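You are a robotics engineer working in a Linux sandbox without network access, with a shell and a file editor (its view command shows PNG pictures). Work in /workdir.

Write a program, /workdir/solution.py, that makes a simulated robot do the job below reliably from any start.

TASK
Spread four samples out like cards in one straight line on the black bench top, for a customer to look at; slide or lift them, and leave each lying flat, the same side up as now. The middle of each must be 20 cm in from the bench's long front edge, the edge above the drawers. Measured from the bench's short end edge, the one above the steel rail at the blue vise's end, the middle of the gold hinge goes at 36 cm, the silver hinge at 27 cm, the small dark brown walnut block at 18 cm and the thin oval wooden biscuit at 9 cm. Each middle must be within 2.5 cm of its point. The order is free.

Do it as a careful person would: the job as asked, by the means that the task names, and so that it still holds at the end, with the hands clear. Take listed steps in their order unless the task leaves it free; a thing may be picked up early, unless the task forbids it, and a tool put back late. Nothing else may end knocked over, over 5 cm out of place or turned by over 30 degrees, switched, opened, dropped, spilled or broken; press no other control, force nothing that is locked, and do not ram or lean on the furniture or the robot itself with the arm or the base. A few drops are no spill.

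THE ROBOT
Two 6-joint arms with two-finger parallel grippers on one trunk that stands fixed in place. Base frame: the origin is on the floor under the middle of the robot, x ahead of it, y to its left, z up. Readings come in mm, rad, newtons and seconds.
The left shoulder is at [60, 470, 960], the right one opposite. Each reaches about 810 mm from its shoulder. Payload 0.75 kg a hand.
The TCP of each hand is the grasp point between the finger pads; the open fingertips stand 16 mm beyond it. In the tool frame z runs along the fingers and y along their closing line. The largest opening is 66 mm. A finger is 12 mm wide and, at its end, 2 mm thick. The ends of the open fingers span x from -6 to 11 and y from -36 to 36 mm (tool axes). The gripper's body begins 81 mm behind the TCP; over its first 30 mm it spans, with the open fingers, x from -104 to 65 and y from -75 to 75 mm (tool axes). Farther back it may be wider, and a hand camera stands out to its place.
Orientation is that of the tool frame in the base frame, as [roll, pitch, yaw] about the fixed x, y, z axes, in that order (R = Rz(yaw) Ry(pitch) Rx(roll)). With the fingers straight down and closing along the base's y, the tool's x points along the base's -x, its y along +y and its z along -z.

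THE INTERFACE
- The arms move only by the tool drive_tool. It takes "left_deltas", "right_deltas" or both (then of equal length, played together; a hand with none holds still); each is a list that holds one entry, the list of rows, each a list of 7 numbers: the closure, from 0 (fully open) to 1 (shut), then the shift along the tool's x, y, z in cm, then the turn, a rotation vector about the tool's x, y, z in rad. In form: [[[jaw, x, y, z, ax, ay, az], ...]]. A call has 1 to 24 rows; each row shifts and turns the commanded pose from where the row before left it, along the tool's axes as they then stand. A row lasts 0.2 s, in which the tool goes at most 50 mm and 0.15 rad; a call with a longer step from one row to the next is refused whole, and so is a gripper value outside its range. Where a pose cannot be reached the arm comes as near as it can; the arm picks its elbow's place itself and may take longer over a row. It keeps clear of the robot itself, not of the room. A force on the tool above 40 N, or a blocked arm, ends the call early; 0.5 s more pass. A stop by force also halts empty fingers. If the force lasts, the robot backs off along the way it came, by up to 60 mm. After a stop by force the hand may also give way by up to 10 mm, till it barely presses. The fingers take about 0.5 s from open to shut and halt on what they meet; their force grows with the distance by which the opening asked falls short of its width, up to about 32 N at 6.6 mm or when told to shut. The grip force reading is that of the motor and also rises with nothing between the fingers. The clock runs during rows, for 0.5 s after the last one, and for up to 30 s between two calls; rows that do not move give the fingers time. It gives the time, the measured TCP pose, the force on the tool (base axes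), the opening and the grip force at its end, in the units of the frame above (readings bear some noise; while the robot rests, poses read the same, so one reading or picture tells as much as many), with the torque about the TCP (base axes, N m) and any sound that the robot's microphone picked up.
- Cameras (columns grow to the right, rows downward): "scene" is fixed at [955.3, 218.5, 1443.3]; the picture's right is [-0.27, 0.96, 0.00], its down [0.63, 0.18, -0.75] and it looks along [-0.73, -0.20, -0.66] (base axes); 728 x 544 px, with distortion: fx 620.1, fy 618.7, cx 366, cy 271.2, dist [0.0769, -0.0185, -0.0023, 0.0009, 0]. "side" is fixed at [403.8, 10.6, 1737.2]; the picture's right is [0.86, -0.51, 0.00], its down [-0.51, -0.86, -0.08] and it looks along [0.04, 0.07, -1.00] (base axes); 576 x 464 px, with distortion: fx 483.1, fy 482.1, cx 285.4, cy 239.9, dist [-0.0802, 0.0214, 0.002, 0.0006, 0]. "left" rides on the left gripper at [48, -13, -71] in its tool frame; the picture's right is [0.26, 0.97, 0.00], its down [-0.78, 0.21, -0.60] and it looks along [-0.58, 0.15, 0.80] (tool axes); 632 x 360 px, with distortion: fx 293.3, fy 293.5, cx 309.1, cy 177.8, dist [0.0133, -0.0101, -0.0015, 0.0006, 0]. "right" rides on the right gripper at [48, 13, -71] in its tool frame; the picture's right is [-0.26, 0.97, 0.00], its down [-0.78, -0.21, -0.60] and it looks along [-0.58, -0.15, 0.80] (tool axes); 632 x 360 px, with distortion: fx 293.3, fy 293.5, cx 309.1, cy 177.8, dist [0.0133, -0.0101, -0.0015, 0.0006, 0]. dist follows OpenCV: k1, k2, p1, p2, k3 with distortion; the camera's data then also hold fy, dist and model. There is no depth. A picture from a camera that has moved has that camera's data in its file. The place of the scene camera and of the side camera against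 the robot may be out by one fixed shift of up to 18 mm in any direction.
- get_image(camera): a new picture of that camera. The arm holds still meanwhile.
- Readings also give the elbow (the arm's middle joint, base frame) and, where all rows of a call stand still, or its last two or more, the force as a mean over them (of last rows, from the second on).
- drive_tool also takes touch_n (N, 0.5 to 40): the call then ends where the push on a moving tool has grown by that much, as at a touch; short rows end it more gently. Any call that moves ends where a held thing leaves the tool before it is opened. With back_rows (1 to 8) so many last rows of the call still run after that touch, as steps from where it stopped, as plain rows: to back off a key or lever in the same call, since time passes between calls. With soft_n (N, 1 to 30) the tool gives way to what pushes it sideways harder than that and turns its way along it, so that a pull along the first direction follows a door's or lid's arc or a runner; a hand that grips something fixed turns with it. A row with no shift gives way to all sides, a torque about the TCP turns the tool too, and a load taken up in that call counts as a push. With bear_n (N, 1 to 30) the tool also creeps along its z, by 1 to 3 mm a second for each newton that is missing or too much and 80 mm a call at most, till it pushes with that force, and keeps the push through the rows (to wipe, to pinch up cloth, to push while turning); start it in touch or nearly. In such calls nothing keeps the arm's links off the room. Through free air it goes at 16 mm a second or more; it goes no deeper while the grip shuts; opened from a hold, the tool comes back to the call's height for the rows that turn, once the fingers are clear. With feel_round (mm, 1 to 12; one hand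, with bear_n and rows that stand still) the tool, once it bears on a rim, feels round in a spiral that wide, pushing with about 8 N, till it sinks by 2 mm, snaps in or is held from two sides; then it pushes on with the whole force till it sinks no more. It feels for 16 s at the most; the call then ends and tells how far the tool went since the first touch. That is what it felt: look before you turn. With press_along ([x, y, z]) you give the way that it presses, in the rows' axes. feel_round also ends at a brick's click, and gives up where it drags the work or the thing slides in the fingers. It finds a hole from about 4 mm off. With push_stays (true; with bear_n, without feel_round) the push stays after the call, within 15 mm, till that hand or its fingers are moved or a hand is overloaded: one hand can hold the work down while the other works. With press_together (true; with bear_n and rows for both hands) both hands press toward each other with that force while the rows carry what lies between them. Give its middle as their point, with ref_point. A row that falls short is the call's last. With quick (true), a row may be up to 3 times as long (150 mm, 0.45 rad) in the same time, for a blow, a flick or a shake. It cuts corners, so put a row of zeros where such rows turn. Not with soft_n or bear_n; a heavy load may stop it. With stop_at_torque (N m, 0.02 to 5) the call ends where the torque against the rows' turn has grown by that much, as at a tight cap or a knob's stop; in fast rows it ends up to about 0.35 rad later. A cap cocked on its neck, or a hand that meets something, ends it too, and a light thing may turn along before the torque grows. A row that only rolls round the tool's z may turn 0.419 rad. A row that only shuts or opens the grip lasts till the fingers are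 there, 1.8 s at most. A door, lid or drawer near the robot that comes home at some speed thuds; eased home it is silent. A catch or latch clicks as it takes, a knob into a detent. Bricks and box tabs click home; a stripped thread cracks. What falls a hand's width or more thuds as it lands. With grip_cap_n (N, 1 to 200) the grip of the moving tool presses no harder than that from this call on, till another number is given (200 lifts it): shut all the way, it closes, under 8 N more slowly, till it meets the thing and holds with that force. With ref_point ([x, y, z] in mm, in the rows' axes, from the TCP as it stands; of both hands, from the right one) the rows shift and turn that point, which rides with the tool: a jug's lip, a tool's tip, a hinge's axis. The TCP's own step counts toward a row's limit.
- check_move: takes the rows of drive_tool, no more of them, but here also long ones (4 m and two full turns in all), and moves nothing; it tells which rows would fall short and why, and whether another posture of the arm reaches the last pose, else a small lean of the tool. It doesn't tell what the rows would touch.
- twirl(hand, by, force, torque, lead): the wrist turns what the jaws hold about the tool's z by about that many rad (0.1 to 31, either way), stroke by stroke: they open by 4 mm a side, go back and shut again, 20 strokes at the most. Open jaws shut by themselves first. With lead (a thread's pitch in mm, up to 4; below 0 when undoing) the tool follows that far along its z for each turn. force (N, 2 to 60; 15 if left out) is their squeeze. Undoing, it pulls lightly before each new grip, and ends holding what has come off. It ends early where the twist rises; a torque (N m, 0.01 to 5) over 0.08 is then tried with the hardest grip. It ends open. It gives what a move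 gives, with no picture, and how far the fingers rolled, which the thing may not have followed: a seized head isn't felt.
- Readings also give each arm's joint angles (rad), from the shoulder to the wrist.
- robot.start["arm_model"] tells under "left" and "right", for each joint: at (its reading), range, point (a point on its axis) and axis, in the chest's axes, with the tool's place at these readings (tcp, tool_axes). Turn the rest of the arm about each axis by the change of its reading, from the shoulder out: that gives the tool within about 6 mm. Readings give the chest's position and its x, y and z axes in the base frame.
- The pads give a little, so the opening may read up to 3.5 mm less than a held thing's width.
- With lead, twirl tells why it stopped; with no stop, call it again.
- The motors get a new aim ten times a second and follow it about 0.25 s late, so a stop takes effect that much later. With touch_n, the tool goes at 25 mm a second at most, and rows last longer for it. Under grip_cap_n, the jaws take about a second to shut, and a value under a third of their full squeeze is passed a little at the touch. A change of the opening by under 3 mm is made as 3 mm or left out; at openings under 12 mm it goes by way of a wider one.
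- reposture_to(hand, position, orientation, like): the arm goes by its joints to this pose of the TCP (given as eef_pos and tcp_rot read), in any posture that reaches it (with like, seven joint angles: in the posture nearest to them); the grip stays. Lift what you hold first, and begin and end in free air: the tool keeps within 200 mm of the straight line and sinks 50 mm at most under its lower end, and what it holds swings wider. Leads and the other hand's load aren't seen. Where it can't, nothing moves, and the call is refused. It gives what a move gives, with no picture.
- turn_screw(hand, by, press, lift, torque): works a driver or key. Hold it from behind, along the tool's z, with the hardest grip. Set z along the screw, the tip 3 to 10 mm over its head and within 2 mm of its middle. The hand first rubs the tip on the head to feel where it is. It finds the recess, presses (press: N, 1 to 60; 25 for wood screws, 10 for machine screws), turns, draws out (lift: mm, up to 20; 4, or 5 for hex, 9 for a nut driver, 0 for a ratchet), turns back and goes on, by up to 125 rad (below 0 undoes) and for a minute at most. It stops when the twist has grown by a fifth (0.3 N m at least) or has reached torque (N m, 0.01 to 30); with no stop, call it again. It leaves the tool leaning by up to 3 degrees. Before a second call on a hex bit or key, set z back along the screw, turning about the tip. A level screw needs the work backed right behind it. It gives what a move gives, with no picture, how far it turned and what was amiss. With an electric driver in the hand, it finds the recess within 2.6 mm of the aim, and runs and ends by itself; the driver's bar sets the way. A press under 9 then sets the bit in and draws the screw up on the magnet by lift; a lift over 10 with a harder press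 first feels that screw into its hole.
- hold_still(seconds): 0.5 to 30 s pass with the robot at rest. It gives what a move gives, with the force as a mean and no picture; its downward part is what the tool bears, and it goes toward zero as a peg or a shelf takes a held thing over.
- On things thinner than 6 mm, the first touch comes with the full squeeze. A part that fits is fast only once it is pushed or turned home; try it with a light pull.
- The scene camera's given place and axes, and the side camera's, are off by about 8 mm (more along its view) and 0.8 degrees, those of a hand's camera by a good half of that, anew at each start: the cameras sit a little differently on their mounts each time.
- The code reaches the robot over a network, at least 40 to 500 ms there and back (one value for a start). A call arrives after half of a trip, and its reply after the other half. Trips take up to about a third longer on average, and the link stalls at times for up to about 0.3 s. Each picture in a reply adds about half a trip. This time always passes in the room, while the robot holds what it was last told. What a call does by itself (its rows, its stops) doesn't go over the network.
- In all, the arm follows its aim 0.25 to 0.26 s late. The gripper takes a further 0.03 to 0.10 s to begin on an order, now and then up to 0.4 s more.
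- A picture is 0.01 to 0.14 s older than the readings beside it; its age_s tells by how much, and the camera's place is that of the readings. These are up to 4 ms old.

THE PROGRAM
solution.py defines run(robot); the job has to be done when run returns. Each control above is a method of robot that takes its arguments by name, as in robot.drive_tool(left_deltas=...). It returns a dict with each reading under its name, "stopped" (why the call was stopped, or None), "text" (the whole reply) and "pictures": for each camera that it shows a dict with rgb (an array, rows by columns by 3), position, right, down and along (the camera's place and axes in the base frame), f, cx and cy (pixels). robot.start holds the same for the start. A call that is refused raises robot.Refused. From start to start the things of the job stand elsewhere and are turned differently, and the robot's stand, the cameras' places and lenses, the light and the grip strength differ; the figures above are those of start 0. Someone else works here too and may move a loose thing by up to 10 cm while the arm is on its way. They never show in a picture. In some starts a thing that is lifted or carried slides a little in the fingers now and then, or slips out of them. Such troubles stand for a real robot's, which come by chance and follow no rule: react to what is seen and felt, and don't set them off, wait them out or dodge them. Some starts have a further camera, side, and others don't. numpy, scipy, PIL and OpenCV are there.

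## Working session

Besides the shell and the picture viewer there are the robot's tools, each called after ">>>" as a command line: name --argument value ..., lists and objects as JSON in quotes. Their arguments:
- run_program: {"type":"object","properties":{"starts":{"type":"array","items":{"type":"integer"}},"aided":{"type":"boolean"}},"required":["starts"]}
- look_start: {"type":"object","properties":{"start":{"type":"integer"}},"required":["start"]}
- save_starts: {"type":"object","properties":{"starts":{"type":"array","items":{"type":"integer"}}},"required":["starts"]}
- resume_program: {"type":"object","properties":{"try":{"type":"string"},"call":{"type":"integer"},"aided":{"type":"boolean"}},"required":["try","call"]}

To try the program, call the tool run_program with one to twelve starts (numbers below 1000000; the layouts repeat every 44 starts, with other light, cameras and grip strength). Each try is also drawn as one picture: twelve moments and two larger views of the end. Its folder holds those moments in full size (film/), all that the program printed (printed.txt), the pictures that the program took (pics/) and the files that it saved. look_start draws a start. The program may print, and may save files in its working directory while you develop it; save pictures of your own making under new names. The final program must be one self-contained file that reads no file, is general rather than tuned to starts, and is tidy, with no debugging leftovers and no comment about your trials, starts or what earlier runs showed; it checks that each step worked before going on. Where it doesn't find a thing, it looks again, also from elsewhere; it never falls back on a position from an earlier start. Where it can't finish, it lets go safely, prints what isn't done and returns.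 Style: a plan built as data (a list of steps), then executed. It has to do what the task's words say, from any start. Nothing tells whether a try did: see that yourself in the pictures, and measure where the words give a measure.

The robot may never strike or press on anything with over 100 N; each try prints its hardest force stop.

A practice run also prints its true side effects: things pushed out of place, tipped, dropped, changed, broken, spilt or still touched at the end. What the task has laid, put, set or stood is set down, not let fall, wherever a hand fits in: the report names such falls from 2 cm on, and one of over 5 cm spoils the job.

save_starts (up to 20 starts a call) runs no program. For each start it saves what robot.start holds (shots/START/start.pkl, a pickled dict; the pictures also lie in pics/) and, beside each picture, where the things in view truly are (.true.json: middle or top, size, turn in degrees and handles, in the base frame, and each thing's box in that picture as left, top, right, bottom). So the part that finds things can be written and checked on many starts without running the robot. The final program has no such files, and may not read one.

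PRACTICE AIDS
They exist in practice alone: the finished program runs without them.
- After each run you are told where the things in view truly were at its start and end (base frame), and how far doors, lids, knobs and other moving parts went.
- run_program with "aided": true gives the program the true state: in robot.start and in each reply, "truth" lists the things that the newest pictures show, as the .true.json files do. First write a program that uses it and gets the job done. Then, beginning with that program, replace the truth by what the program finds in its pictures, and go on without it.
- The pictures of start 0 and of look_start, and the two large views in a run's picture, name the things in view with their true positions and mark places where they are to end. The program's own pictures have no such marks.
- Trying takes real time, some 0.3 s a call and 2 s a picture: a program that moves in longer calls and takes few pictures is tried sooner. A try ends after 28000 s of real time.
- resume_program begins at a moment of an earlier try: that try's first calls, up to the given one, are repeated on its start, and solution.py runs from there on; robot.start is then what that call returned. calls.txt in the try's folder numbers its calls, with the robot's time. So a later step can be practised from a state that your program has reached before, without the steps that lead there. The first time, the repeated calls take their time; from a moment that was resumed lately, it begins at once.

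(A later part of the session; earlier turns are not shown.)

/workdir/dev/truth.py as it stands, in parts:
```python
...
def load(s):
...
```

View /workdir/dev/m1.png

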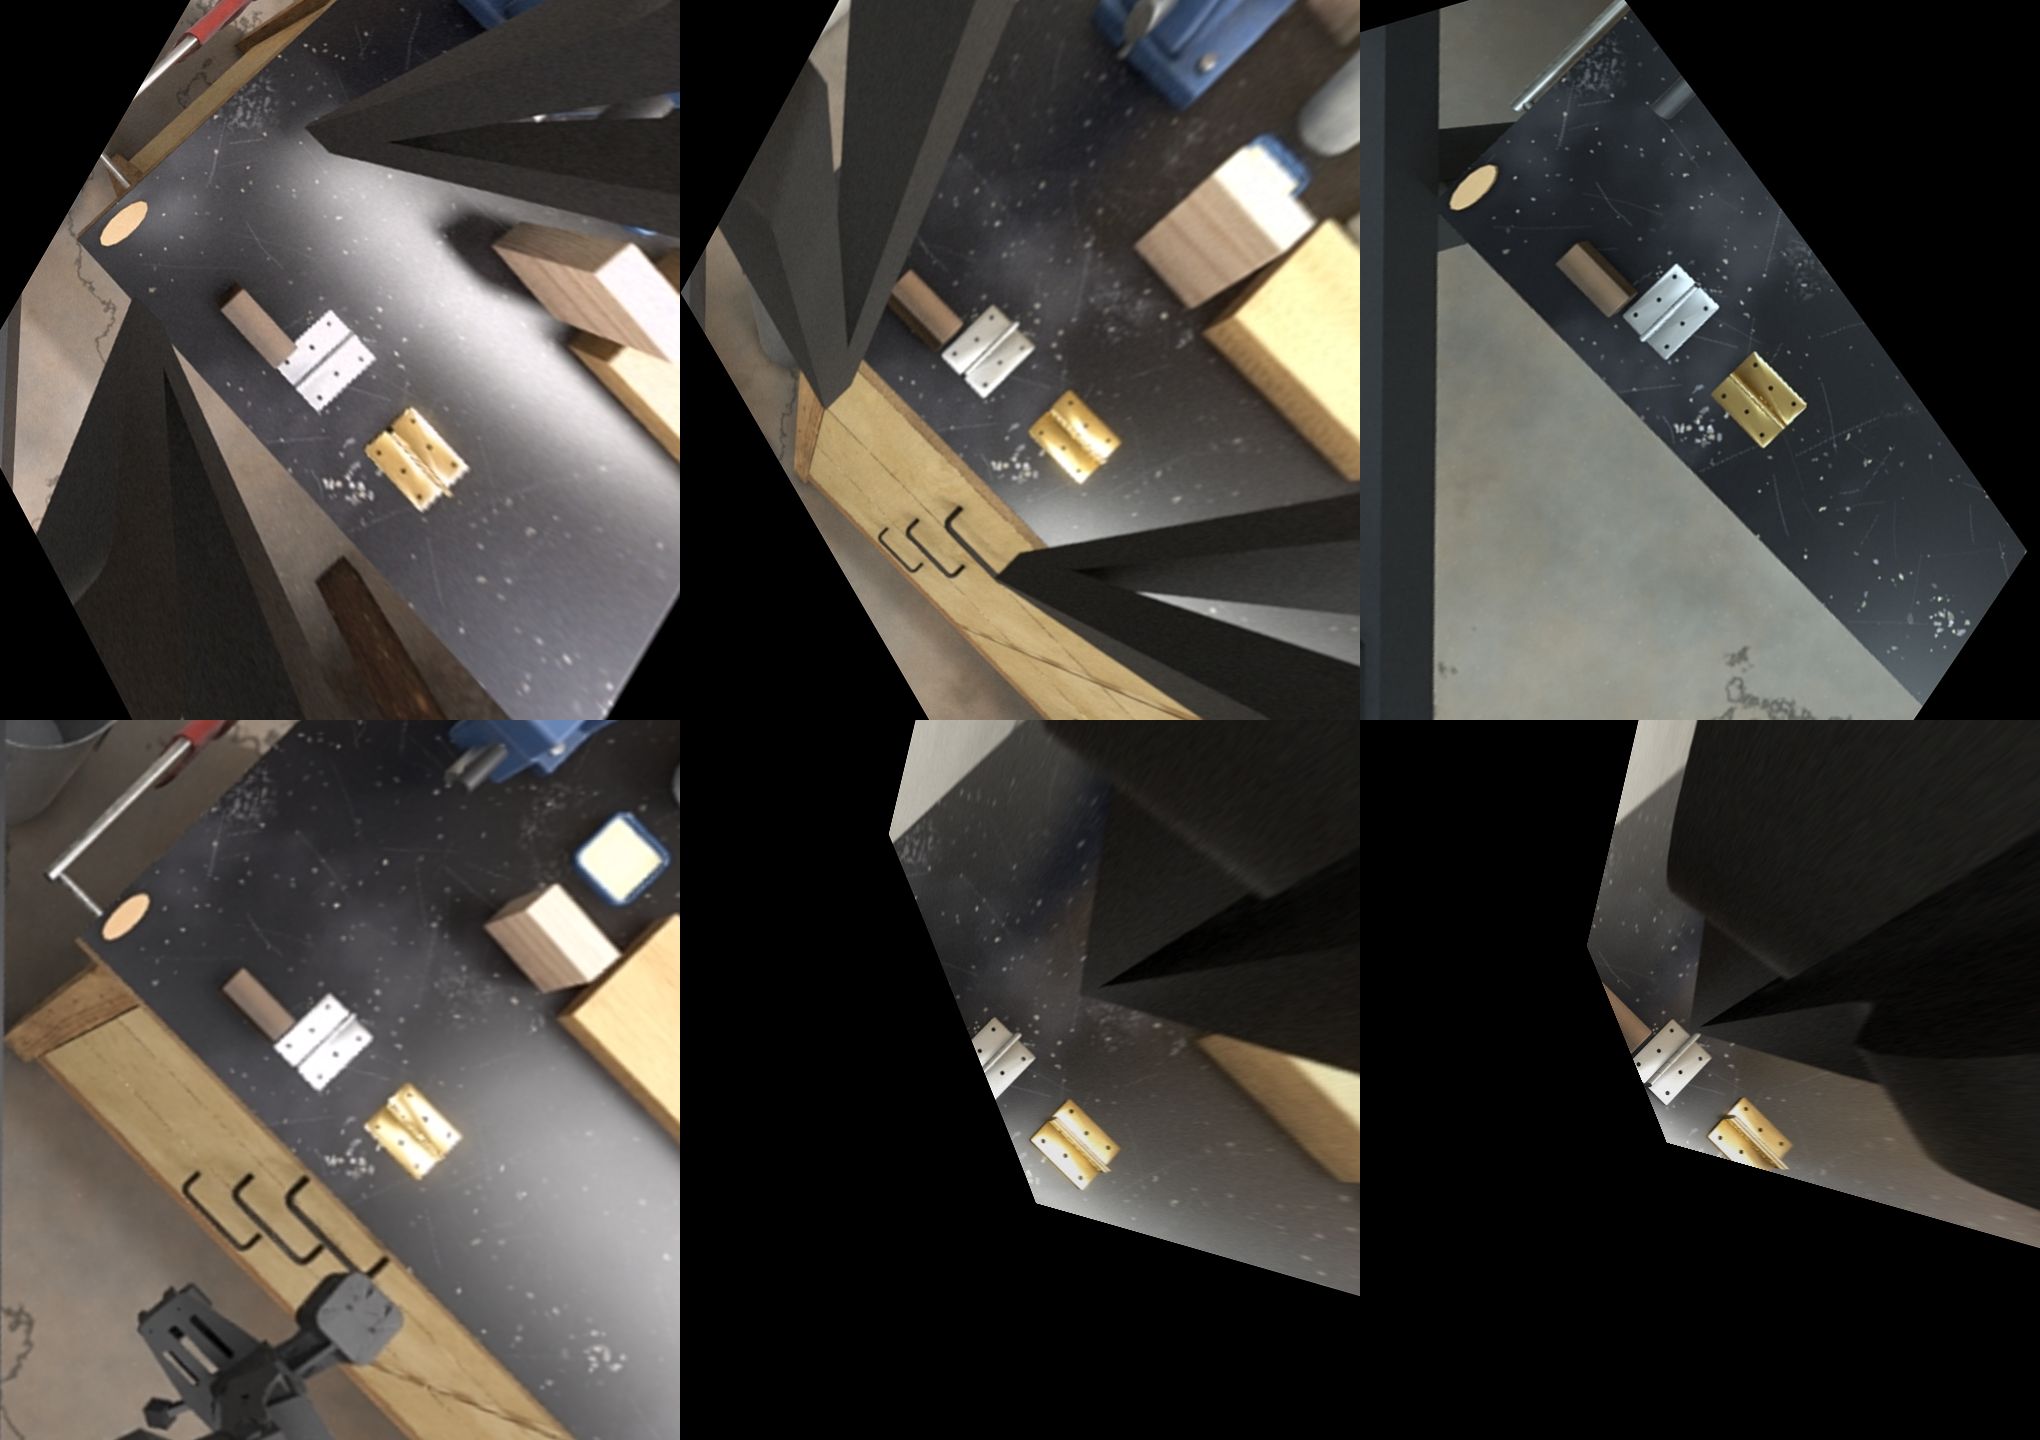

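View /workdir/dev/m2.png

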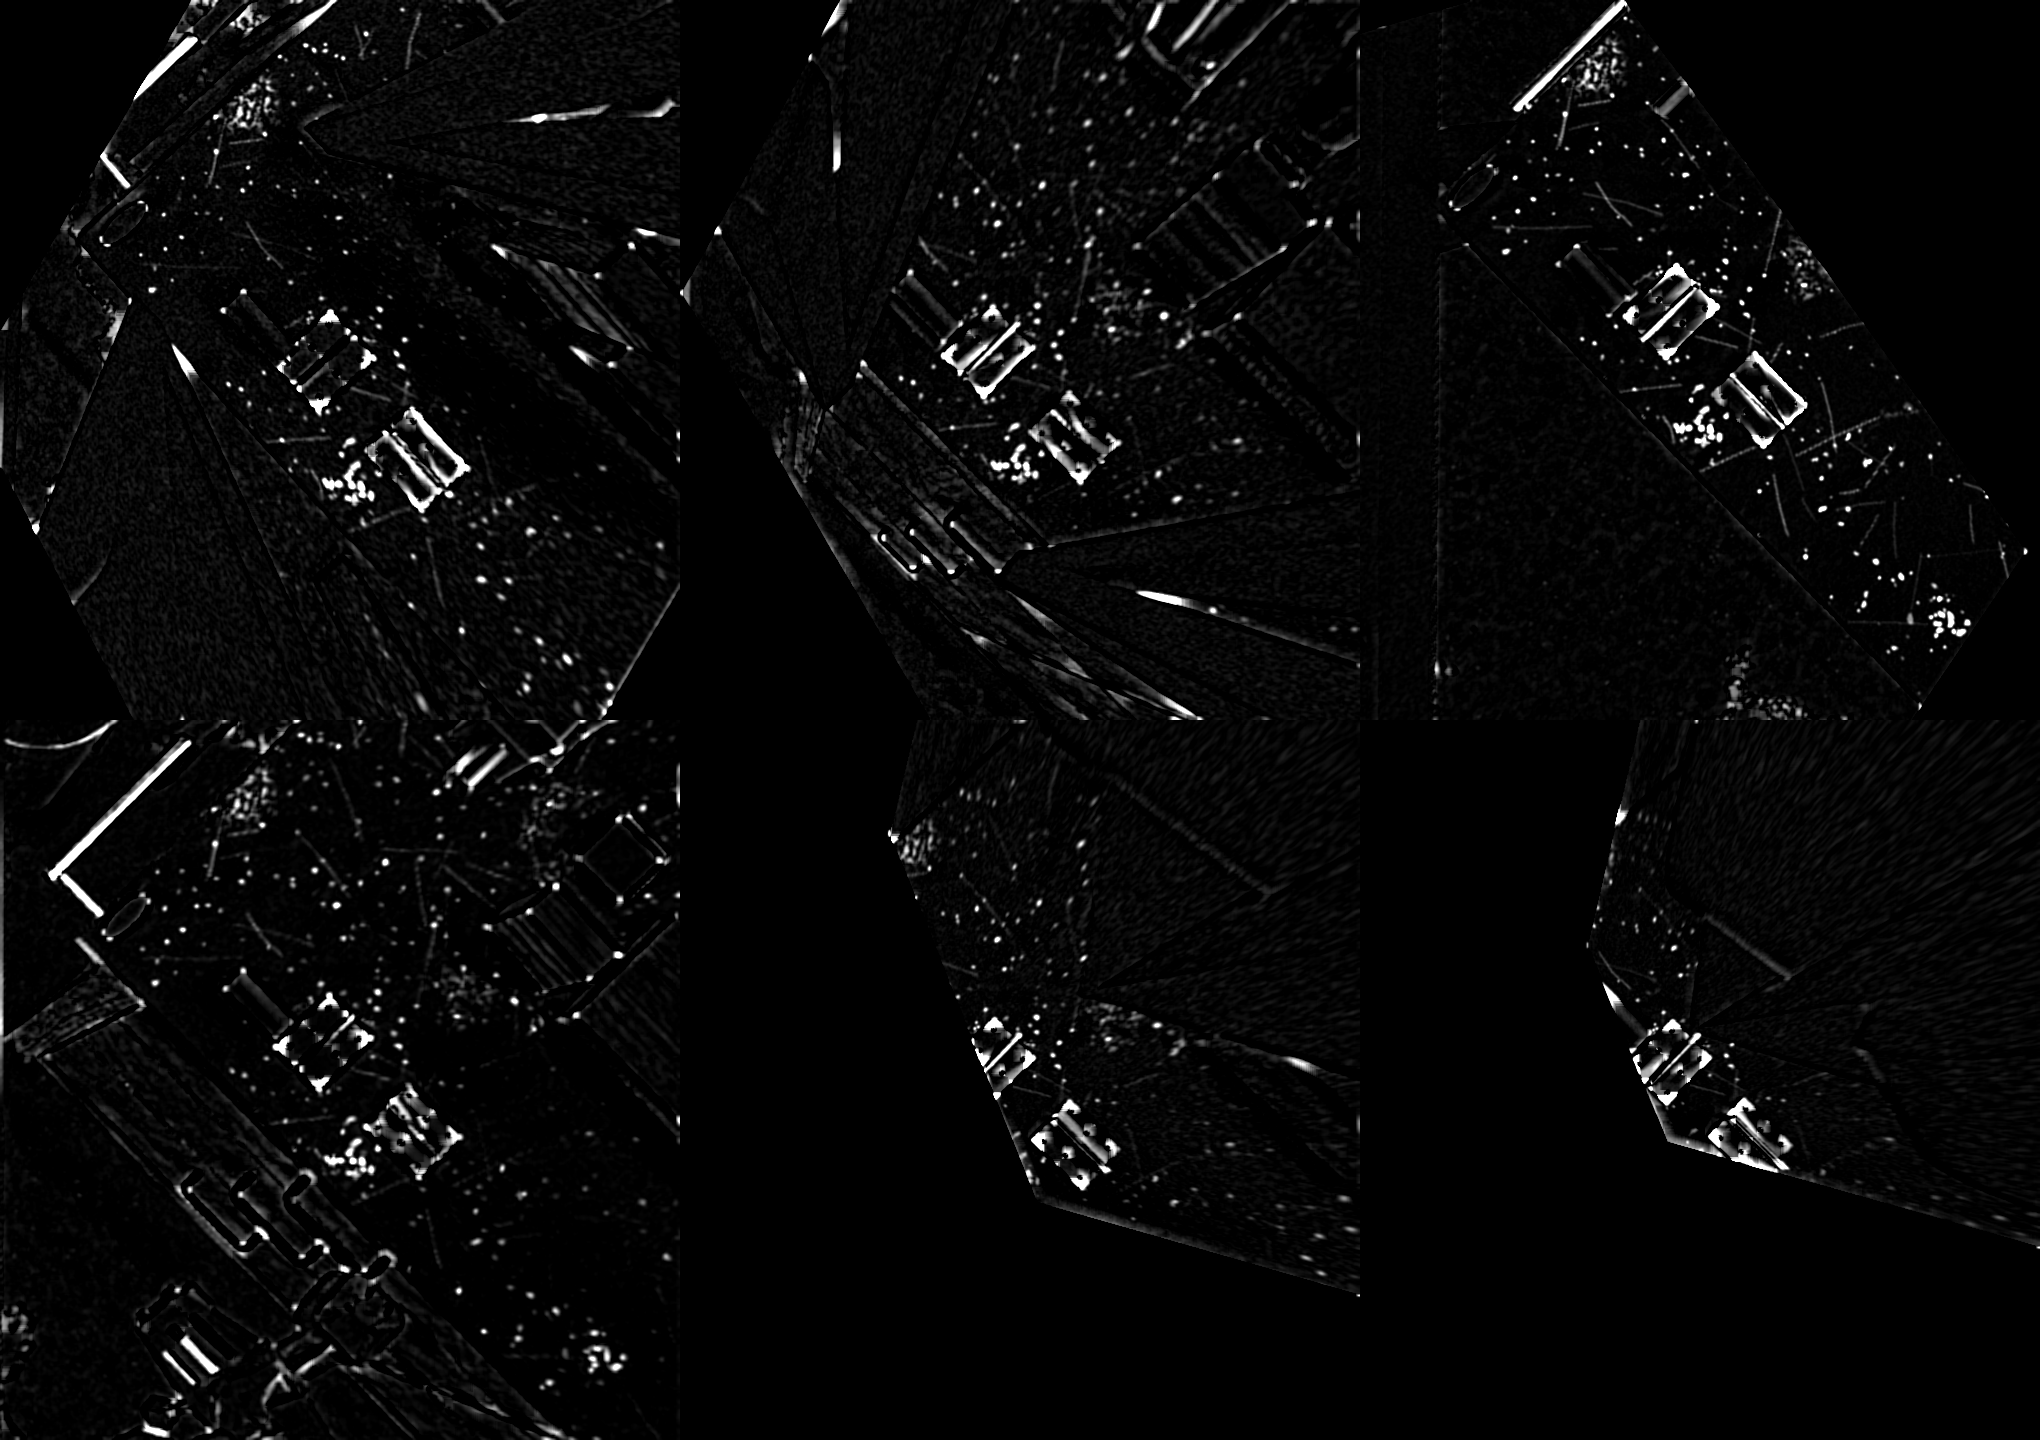

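```bash
cd /workdir; cat > dev/vis1.py <<'E'
import itertools
import numpy as np, cv2
from scipy.spatial.transform import Rotation as Rot
from scipy.spatial import cKDTree
from scipy.optimize import least_squares
BENCH_Z=860.
GRID_LOW=np.array([150.,-300.]); GRID_SIZE=(720,780)
GRID=np.dstack(np.meshgrid(*map(np.arange,GRID_SIZE)))+GRID_LOW
def lift(xy,z): 
    xy=np.asarray(xy,float); return np.concatenate([xy,np.full(xy.shape[:-1]+(1,),z)],-1)
def sample(img,xy):
    xy=np.asarray(xy-GRID_LOW,np.float32)
    return cv2.remap(img,xy.reshape(len(xy),-1,2),None,cv2.INTER_LINEAR).reshape(xy.shape[:-1]+img.shape[2:])
class Picture:
    def __init__(s,name,d):
        s.name=name; s.rgb=d['rgb']; s.f=np.array([d['f'],d.get('fy',d['f'])]); s.c=np.array([d['cx'],d['cy']]); s.dist=np.array(d.get('dist',np.zeros(5)),float)
        s.R0=Rot.from_matrix(np.array([d['right'],d['down'],d['along']]).T).as_matrix(); s.t0=np.array(d['position'],float); s.fix=np.zeros(6)
        s.sigma=np.array([.05]*3+[5.]*3) if name in('left','right') else np.array([.01]*3+[9.]*3)
    def pose(s,fix=None):
        fix=s.fix if fix is None else fix
        return cv2.Rodrigues(fix[:3])[0]@s.R0, s.t0+fix[3:]
    def rays(s,X):
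        R,t=s.pose(); c=(X-t)@R
        return c/np.maximum(c[...,2:],1e-3)
    def on_plane(s,rays,fix=None,z=BENCH_Z):
        R,t=s.pose(fix); d=rays@R.T
        return (t+d*((z-t[2])/np.minimum(d[...,2:],-1e-3)))[...,:2]
    def pixels(s,X):
        r=s.rays(X); x,y=np.clip(r[...,0],-1.5,1.5),np.clip(r[...,1],-1.5,1.5); k1,k2,p1,p2,k3=s.dist; q=x*x+y*y
        g=1+q*(k1+q*(k2+q*k3))
        return np.stack([x*g+2*p1*x*y+p2*(q+2*x*x), y*g+p1*(q+2*y*y)+2*p2*x*y],-1)*s.f+s.c
    def coarseness(s,xy):
        R,t=s.pose(); d=lift(xy,BENCH_Z)-t
        return (d@R[:,2])**2/s.f[0]/(t[2]-BENCH_Z)
    def top(s,z=BENCH_Z):
        px=s.pixels(lift(GRID,z)).astype(np.float32)
        return cv2.remap(s.rgb.astype(np.float32),px,None,cv2.INTER_LINEAR,borderValue=(np.nan,)*3)
    def find_spots(s):
        top=s.top(); g=cv2.GaussianBlur(np.nan_to_num(top.mean(2),nan=255),(0,0),0.9)
        ring=np.zeros((13,13),np.uint8); cv2.circle(ring,(6,6),5,1)
        k=g-cv2.dilate(g,ring)
        ok=(g==cv2.dilate(g,np.ones((5,5))))&(k>3)&(s.coarseness(GRID)<4.5)
        y,x=np.nonzero(ok); o=np.argsort(-k[y,x])[:350]; y,x=y[o],x[o]
        dy,dx=np.mgrid[-3:4,-3:4].reshape(2,-1)
        w=np.maximum(0,g[np.clip(y[:,None]+dy,0,GRID_SIZE[1]-1),np.clip(x[:,None]+dx,0,GRID_SIZE[0]-1)]-(g[y,x]-0.7*k[y,x])[:,None])
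        xy=np.c_[x+w@dx/w.sum(1),y+w@dy/w.sum(1)]+GRID_LOW
        s.spot_rays=s.rays(lift(xy,BENCH_Z)); s.strength=k[y,x]
    def spots(s,fix=None): return s.on_plane(s.spot_rays,fix)
AROUND=np.array([p for p in itertools.product(range(-36,37,3),repeat=2) if 6<np.hypot(*p)<37],float)
def describe(xy):
    img=np.zeros(GRID.shape[:2],np.float32); ij=np.round(xy-GRID_LOW).astype(int); ij=ij[((ij>=0)&(ij<GRID_SIZE)).all(1)]
    img[ij[:,1],ij[:,0]]=1
    d=sample(cv2.GaussianBlur(img,(0,0),1.8),xy[:,None]+AROUND); d-=d.mean(1,keepdims=True)
    return d/(np.linalg.norm(d,axis=1,keepdims=True)+1e-6)
def nearest(a,b,within):
    d,j=cKDTree(b).query(a); i=np.nonzero(d<within)[0]; return i,j[i]
def fit_pose(p,i,target):
    def res(f): return np.r_[(p.on_plane(p.spot_rays[i],f)-target).ravel()/0.8,f/p.sigma]
    p.fix=least_squares(res,p.fix,loss='soft_l1',x_scale=p.sigma,max_nfev=15).x
def locate(p,marks,reach=80):
    """Corrects the pose of p so that its spots fall on the marks; returns how many do."""
    a=p.spots()
    if len(a)<8: return 0
    like=describe(a)@describe(marks).T
    like[np.linalg.norm(a[:,None]-marks,axis=2)>reach]=-1
    j=like.argmax(1); i=np.argsort(-like.max(1))[:120]; j=j[i]
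    M,inl=cv2.estimateAffine2D(a[i].astype(np.float32),marks[j].astype(np.float32),ransacReprojThreshold=3,maxIters=5000,confidence=0.999)
    if M is None: return 0
    inl=inl[:,0]>0; i,j=i[inl],j[inl]; p.n0=len(i)
    for within in (4,3,2,2,1.5):
        fit_pose(p,i,marks[j]); i,j=nearest(p.spots(),marks,within)
    return len(i)
def adjust(P):
    for within in (3,2):
        pairs=[(a,b,*nearest(P[a].spots(),P[b].spots(),within)) for a,b in itertools.combinations(range(len(P)),2)]
        h0=np.array([p.t0[2]-BENCH_Z for p in P]); sig=np.array([p.sigma for p in P])
        w=[1/np.hypot(0.3,0.25*np.hypot(P[a].coarseness(P[a].spots()[i]),P[b].coarseness(P[b].spots()[j])))[:,None] for a,b,i,j in pairs]
        def res(x):
            f=x.reshape(-1,6); S=[p.spots(g) for p,g in zip(P,f)]; scale=np.mean(1+f[:,5]/h0)
            r=np.concatenate([((S[a][i]-S[b][j])*k).ravel() for (a,b,i,j),k in zip(pairs,w)])/scale
            return np.r_[r/(1+r*r)**.25,(f/sig).ravel()]
        x=least_squares(res,np.concatenate([p.fix for p in P]),x_scale=sig.ravel(),max_nfev=15).x
        for p,f in zip(P,x.reshape(-1,6)): p.fix=f
def merge(P,confirmed):
    xy=np.vstack([p.spots() for p in P]); w=np.concatenate([1/(p.coarseness(p.spots())**2+1) for p in P])
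    tree=cKDTree(xy); used=np.zeros(len(xy),bool); out=[]
    for k in np.argsort(-w):
        if used[k]: continue
        g=[m for m in tree.query_ball_point(xy[k],2) if not used[m]]; used[g]=True
        if len(g)>=confirmed: out.append(np.average(xy[g],0,w[g]))
    return np.array(out)
E
cat > dev/t1.py <<'E'
import sys,pickle,time; sys.path.insert(0,'/workdir/dev')
from vis1 import *
np.set_printoptions(precision=1,suppress=True,linewidth=200)
for d in sys.argv[1:]:
    log=pickle.load(open(f'/workdir/runs/{d}/log.pkl','rb'))
    E=[e for e in log if 'cam' in e]
    P=[Picture(e['cam'],e['r']['pictures'][e['cam']]) for e in E]
    t=time.time()
    S=[P[i] for i in (6,7,0,1,2,3,4,5)]
    for p in S: p.find_spots()
    done=[S[0]]
    for p in S[1:]:
        n=locate(p,merge(done,1 if len(done)<3 else 2)); print(p.name,len(p.spot_rays),p.n0,n,end=' | '); done.append(p)
    for p in done: p.find_spots()
    adjust(done); M=merge(done,2); print('\n',d,len(M),round(time.time()-t,1))
    for p in done: print('  ',p.name,np.degrees(p.fix[:3]),p.fix[3:],len(nearest(p.spots(),M,1.5)[0]))
    last={'left':P[5].fix.copy(),'right':P[4].fix.copy()}
    for e,p in list(zip(E,P))[8:36]:
        if p.name!='left': continue
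        p.fix=last['left']*[1,1,1,.5,.5,.5]; p.find_spots(); n=locate(p,M,40)
        if n>15: last['left']=p.fix.copy()
        print(f"  {e['tag']:15s}",len(p.spot_rays),p.n0,n,np.degrees(p.fix[:3]),p.fix[3:])
E
python3 dev/t1.py 005_start6 005_start14
```

```text
side 308 115 151 | right 223 88 150 | left 203 88 95 | right 239 100 146 | left 230 108 147 | right 120 70 85 | left 150 86 98 | 
 005_start6 294 1.4
   scene [ 0.1 -0.  -0.4] [ 6.4 18.6  3.5] 204
   side [ 0.   0.4 -0.3] [ 5.3 14.  -1. ] 211
   right [-1.2  1.1 -2.2] [ 0.7 -2.3 -0.2] 169
   left [-1.5 -1.4 -0.2] [-1.4 -2.   0.4] 155
   right [-0.8  1.5 -2.2] [ 0.2 -1.2 -1.1] 186
   left [-1.2 -1.8 -0.2] [-2.4 -1.6  0.2] 181
   right [-0.7  1.6 -2.3] [ 0.7 -1.4 -2.7] 95
   left [-1.2 -1.7  0. ] [-1.5 -1.5  3.3] 99
  silver high     131 102 112 [-1.3 -1.   0.3] [-2.8  0.1  6.2]
  silver view     50 42 47 [-1.4 -1.2  0.2] [-2.8 -0.2  6.6]
  silver hover    15 11 11 [-1.5 -1.3  0.2] [-1.7 -0.4  5.8]
  silver press    17 9 9 [-0.9 -1.1  0.8] [-1.9 -2.6  6.6]
  silver end      26 21 21 [-1.4 -1.5  0.4] [-2.5  0.8  6. ]
  silver after    96 77 80 [-1.3 -1.5  0.4] [-1.2 -0.3  6.6]
  gold high       115 70 84 [-0.9 -1.7  0.5] [-1.   1.5  6.9]
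  gold view       64 42 44 [-0.9 -1.8  0.6] [-1.   2.5  6. ]
  gold hover      29 16 17 [-0.9 -1.9  0.7] [-1.1  2.4  5.8]
  gold press      31 16 17 [-0.9 -1.9  0.6] [-1.1  2.7  5.9]
  gold end        26 12 15 [-1.1 -1.6  0.3] [-2.   2.6  6.1]
  gold after      87 55 55 [-1.2 -1.7  0.3] [-1.2  1.3  6.2]
  silver high     87 56 57 [-1.2 -1.5  0.4] [-1.9  1.   6. ]
  silver view     54 37 40 [-1.3 -1.4  0.4] [-2.2  1.   6.2]
  silver hover    21 11 13 [-1.3 -1.4  0.3] [-1.7  1.   6. ]
  silver press    23 14 13 [-1.4 -1.5  0.2] [-1.8  1.2  5.7]
  silver end      22 12 14 [-1.4 -1.5  0.2] [-1.8  1.1  5.7]
  silver after    101 68 74 [-1.3 -1.5  0.4] [-1.7  0.3  6.2]
  walnut high     119 74 81 [-1.5 -1.2  0.3] [-2.3 -2.   6.6]
  walnut view     76 46 46 [-1.5 -1.3  0.4] [-2.8 -1.1  5.9]
  walnut hover    44 24 25 [-1.5 -1.3  0.4] [-1.9 -1.4  6.2]
  walnut press    49 22 24 [-1.5 -1.3  0.6] [-2.6 -1.4  5.9]
  walnut end      31 24 26 [-1.4 -1.2  0.4] [-2.2  0.4  6.2]
  walnut after    87 61 63 [-1.5 -1.3  0.4] [-1.7 -1.1  6.3]
side 350 118 131 | right 217 117 134 | left 292 72 113 | right 194 117 119 | left 316 74 146 | right 107 72 75 | left 224 75 110 | 
 005_start14 332 1.4
   scene [-0.9 -0.3  0.6] [-14.6  10.2   0.6] 189
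   side [ 0.3  0.1 -0.1] [-14.3  -5.9  -8.2] 270
   right [-0.4 -0.  -1.6] [ 0.6 -4.5  2. ] 168
   left [-0.7  4.9 -1.7] [2.9 5.4 0.1] 203
   right [-0.1  0.3 -1.6] [ 1.9 -2.7  1.3] 148
   left [-1.8  4.2 -2. ] [ 1.   3.7 -1.8] 225
   right [ 0.   0.5 -1.6] [ 1.6 -4.3  0.9] 87
   left [-1.1  4.  -1.7] [ 1.   1.  -1.5] 141
  gold high       179 85 135 [-0.4  4.  -0.3] [ 1.3  6.  -1.8]
  gold view       80 66 66 [-0.3  3.9  0.1] [ 1.9  7.6 -1.2]
  gold hover      52 35 35 [-0.2  3.9  0.2] [ 2.3  8.3 -0.9]
  gold press      37 26 26 [-0.1  3.9  0.3] [ 2.2  9.  -0.4]
  gold end        30 20 22 [-0.1  4.  -0.4] [ 2.2 11.  -0.5]
  gold after      121 88 87 [-0.4  4.1 -0.4] [ 2.4  8.3 -1.2]
  silver high     124 72 96 [ 0.4  4.1 -0. ] [ 3.5  7.4 -1.5]
  silver view     66 45 45 [0.6 4.  0.3] [ 3.7  8.7 -1. ]
  silver hover    25 13 14 [0.7 3.9 0.5] [ 4.2  9.2 -0.9]
  silver high     139 95 100 [ 0.4  4.1 -0.1] [ 3.5  7.4 -1.8]
  silver view     66 46 49 [0.6 4.  0.3] [ 3.9  8.6 -0.6]
  silver hover    27 14 14 [0.7 3.9 0.4] [ 4.7  9.1 -1.1]
  silver high     125 99 99 [ 0.5  4.1 -0.1] [ 3.4  7.3 -1.6]
  silver view     66 45 45 [0.6 3.9 0.3] [ 3.7  8.5 -1. ]
  silver hover    24 7 9 [0.7 3.9 0.4] [ 4.5  9.  -0.7]
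  silver high     121 82 84 [ 0.5  4.1 -0.1] [ 3.4  7.2 -1.4]
  silver view     61 38 39 [0.6 4.1 0.3] [ 4.1  8.7 -0.6]
  silver hover    21 6 10 [0.6 4.  0.3] [ 4.4  9.4 -0.7]
  silver high     115 85 86 [ 0.5  4.1 -0.1] [ 3.4  7.5 -1.3]
  silver view     64 39 41 [0.6 4.  0.3] [ 3.8  8.5 -1. ]
  silver hover    26 6 5 [-0.1  1.4  3. ] [-17.3  28.1   8.2]
  silver high     125 83 86 [ 0.4  4.1 -0.1] [ 3.2  7.3 -1.4]
```

```bash
cd /workdir; ls; ls dev runs; cat dev/vis1.py
```

```text
dev
pics
runs
shots
solution.py
start0
dev:
__pycache__
lib.py
m.png
m1.png
m2.png
m3.png
mont.py
ov.py
showlog.py
summ.py
t1.py
truth.py
vis0.py
vis1.py

runs:
003_start0
004_start0
005_start1
005_start14
005_start4
005_start6
006_start1
006_start6
import itertools
import numpy as np, cv2
from scipy.spatial.transform import Rotation as Rot
from scipy.spatial import cKDTree
from scipy.optimize import least_squares
BENCH_Z=860.
GRID_LOW=np.array([150.,-300.]); GRID_SIZE=(720,780)
GRID=np.dstack(np.meshgrid(*map(np.arange,GRID_SIZE)))+GRID_LOW
def lift(xy,z): 
    xy=np.asarray(xy,float); return np.concatenate([xy,np.full(xy.shape[:-1]+(1,),z)],-1)
def sample(img,xy):
    xy=np.asarray(xy-GRID_LOW,np.float32)
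    return cv2.remap(img,xy.reshape(len(xy),-1,2),None,cv2.INTER_LINEAR).reshape(xy.shape[:-1]+img.shape[2:])
class Picture:
    def __init__(s,name,d):
        s.name=name; s.rgb=d['rgb']; s.f=np.array([d['f'],d.get('fy',d['f'])]); s.c=np.array([d['cx'],d['cy']]); s.dist=np.array(d.get('dist',np.zeros(5)),float)
        s.R0=Rot.from_matrix(np.array([d['right'],d['down'],d['along']]).T).as_matrix(); s.t0=np.array(d['position'],float); s.fix=np.zeros(6)
        s.sigma=np.array([.05]*3+[5.]*3) if name in('left','right') else np.array([.01]*3+[9.]*3)
    def pose(s,fix=None):
        fix=s.fix if fix is None else fix
        return cv2.Rodrigues(fix[:3])[0]@s.R0, s.t0+fix[3:]
    def rays(s,X):
        R,t=s.pose(); c=(X-t)@R
        return c/np.maximum(c[...,2:],1e-3)
    def on_plane(s,rays,fix=None,z=BENCH_Z):
        R,t=s.pose(fix); d=rays@R.T
        return (t+d*((z-t[2])/np.minimum(d[...,2:],-1e-3)))[...,:2]
    def pixels(s,X):
        r=s.rays(X); x,y=np.clip(r[...,0],-1.5,1.5),np.clip(r[...,1],-1.5,1.5); k1,k2,p1,p2,k3=s.dist; q=x*x+y*y
        g=1+q*(k1+q*(k2+q*k3))
        return np.stack([x*g+2*p1*x*y+p2*(q+2*x*x), y*g+p1*(q+2*y*y)+2*p2*x*y],-1)*s.f+s.c
    def coarseness(s,xy):
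        R,t=s.pose(); d=lift(xy,BENCH_Z)-t
        return (d@R[:,2])**2/s.f[0]/(t[2]-BENCH_Z)
    def top(s,z=BENCH_Z):
        px=s.pixels(lift(GRID,z)).astype(np.float32)
        return cv2.remap(s.rgb.astype(np.float32),px,None,cv2.INTER_LINEAR,borderValue=(np.nan,)*3)
    def find_spots(s):
        top=s.top(); g=cv2.GaussianBlur(np.nan_to_num(top.mean(2),nan=255),(0,0),0.9)
        ring=np.zeros((13,13),np.uint8); cv2.circle(ring,(6,6),5,1)
        k=g-cv2.dilate(g,ring)
        ok=(g==cv2.dilate(g,np.ones((5,5))))&(k>3)&(s.coarseness(GRID)<4.5)
        y,x=np.nonzero(ok); o=np.argsort(-k[y,x])[:350]; y,x=y[o],x[o]
        dy,dx=np.mgrid[-3:4,-3:4].reshape(2,-1)
        w=np.maximum(0,g[np.clip(y[:,None]+dy,0,GRID_SIZE[1]-1),np.clip(x[:,None]+dx,0,GRID_SIZE[0]-1)]-(g[y,x]-0.7*k[y,x])[:,None])
        xy=np.c_[x+w@dx/w.sum(1),y+w@dy/w.sum(1)]+GRID_LOW
        s.spot_rays=s.rays(lift(xy,BENCH_Z)); s.strength=k[y,x]
    def spots(s,fix=None): return s.on_plane(s.spot_rays,fix)
AROUND=np.array([p for p in itertools.product(range(-36,37,3),repeat=2) if 6<np.hypot(*p)<37],float)
def describe(xy):
    img=np.zeros(GRID.shape[:2],np.float32); ij=np.round(xy-GRID_LOW).astype(int); ij=ij[((ij>=0)&(ij<GRID_SIZE)).all(1)]
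    img[ij[:,1],ij[:,0]]=1
    d=sample(cv2.GaussianBlur(img,(0,0),1.8),xy[:,None]+AROUND); d-=d.mean(1,keepdims=True)
    return d/(np.linalg.norm(d,axis=1,keepdims=True)+1e-6)
def nearest(a,b,within):
    d,j=cKDTree(b).query(a); i=np.nonzero(d<within)[0]; return i,j[i]
def fit_pose(p,i,target):
    def res(f): return np.r_[(p.on_plane(p.spot_rays[i],f)-target).ravel()/0.8,f/p.sigma]
    p.fix=least_squares(res,p.fix,loss='soft_l1',x_scale=p.sigma,max_nfev=15).x
def locate(p,marks,reach=80):
    """Corrects the pose of p so that its spots fall on the marks; returns how many do."""
    a=p.spots()
    if len(a)<8: return 0
    like=describe(a)@describe(marks).T
    like[np.linalg.norm(a[:,None]-marks,axis=2)>reach]=-1
    j=like.argmax(1); i=np.argsort(-like.max(1))[:120]; j=j[i]
    M,inl=cv2.estimateAffine2D(a[i].astype(np.float32),marks[j].astype(np.float32),ransacReprojThreshold=3,maxIters=5000,confidence=0.999)
    if M is None: return 0
    inl=inl[:,0]>0; i,j=i[inl],j[inl]; p.n0=len(i)
    for within in (4,3,2,2,1.5):
        fit_pose(p,i,marks[j]); i,j=nearest(p.spots(),marks,within)
    return len(i)
def adjust(P):
    for within in (3,2):
        pairs=[(a,b,*nearest(P[a].spots(),P[b].spots(),within)) for a,b in itertools.combinations(range(len(P)),2)]
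        h0=np.array([p.t0[2]-BENCH_Z for p in P]); sig=np.array([p.sigma for p in P])
        w=[1/np.hypot(0.3,0.25*np.hypot(P[a].coarseness(P[a].spots()[i]),P[b].coarseness(P[b].spots()[j])))[:,None] for a,b,i,j in pairs]
        def res(x):
            f=x.reshape(-1,6); S=[p.spots(g) for p,g in zip(P,f)]; scale=np.mean(1+f[:,5]/h0)
            r=np.concatenate([((S[a][i]-S[b][j])*k).ravel() for (a,b,i,j),k in zip(pairs,w)])/scale
            return np.r_[r/(1+r*r)**.25,(f/sig).ravel()]
        x=least_squares(res,np.concatenate([p.fix for p in P]),x_scale=sig.ravel(),max_nfev=15).x
        for p,f in zip(P,x.reshape(-1,6)): p.fix=f
def merge(P,confirmed):
    xy=np.vstack([p.spots() for p in P]); w=np.concatenate([1/(p.coarseness(p.spots())**2+1) for p in P])
    tree=cKDTree(xy); used=np.zeros(len(xy),bool); out=[]
    for k in np.argsort(-w):
        if used[k]: continue
        g=[m for m in tree.query_ball_point(xy[k],2) if not used[m]]; used[g]=True
        if len(g)>=confirmed: out.append(np.average(xy[g],0,w[g]))
    return np.array(out)
```

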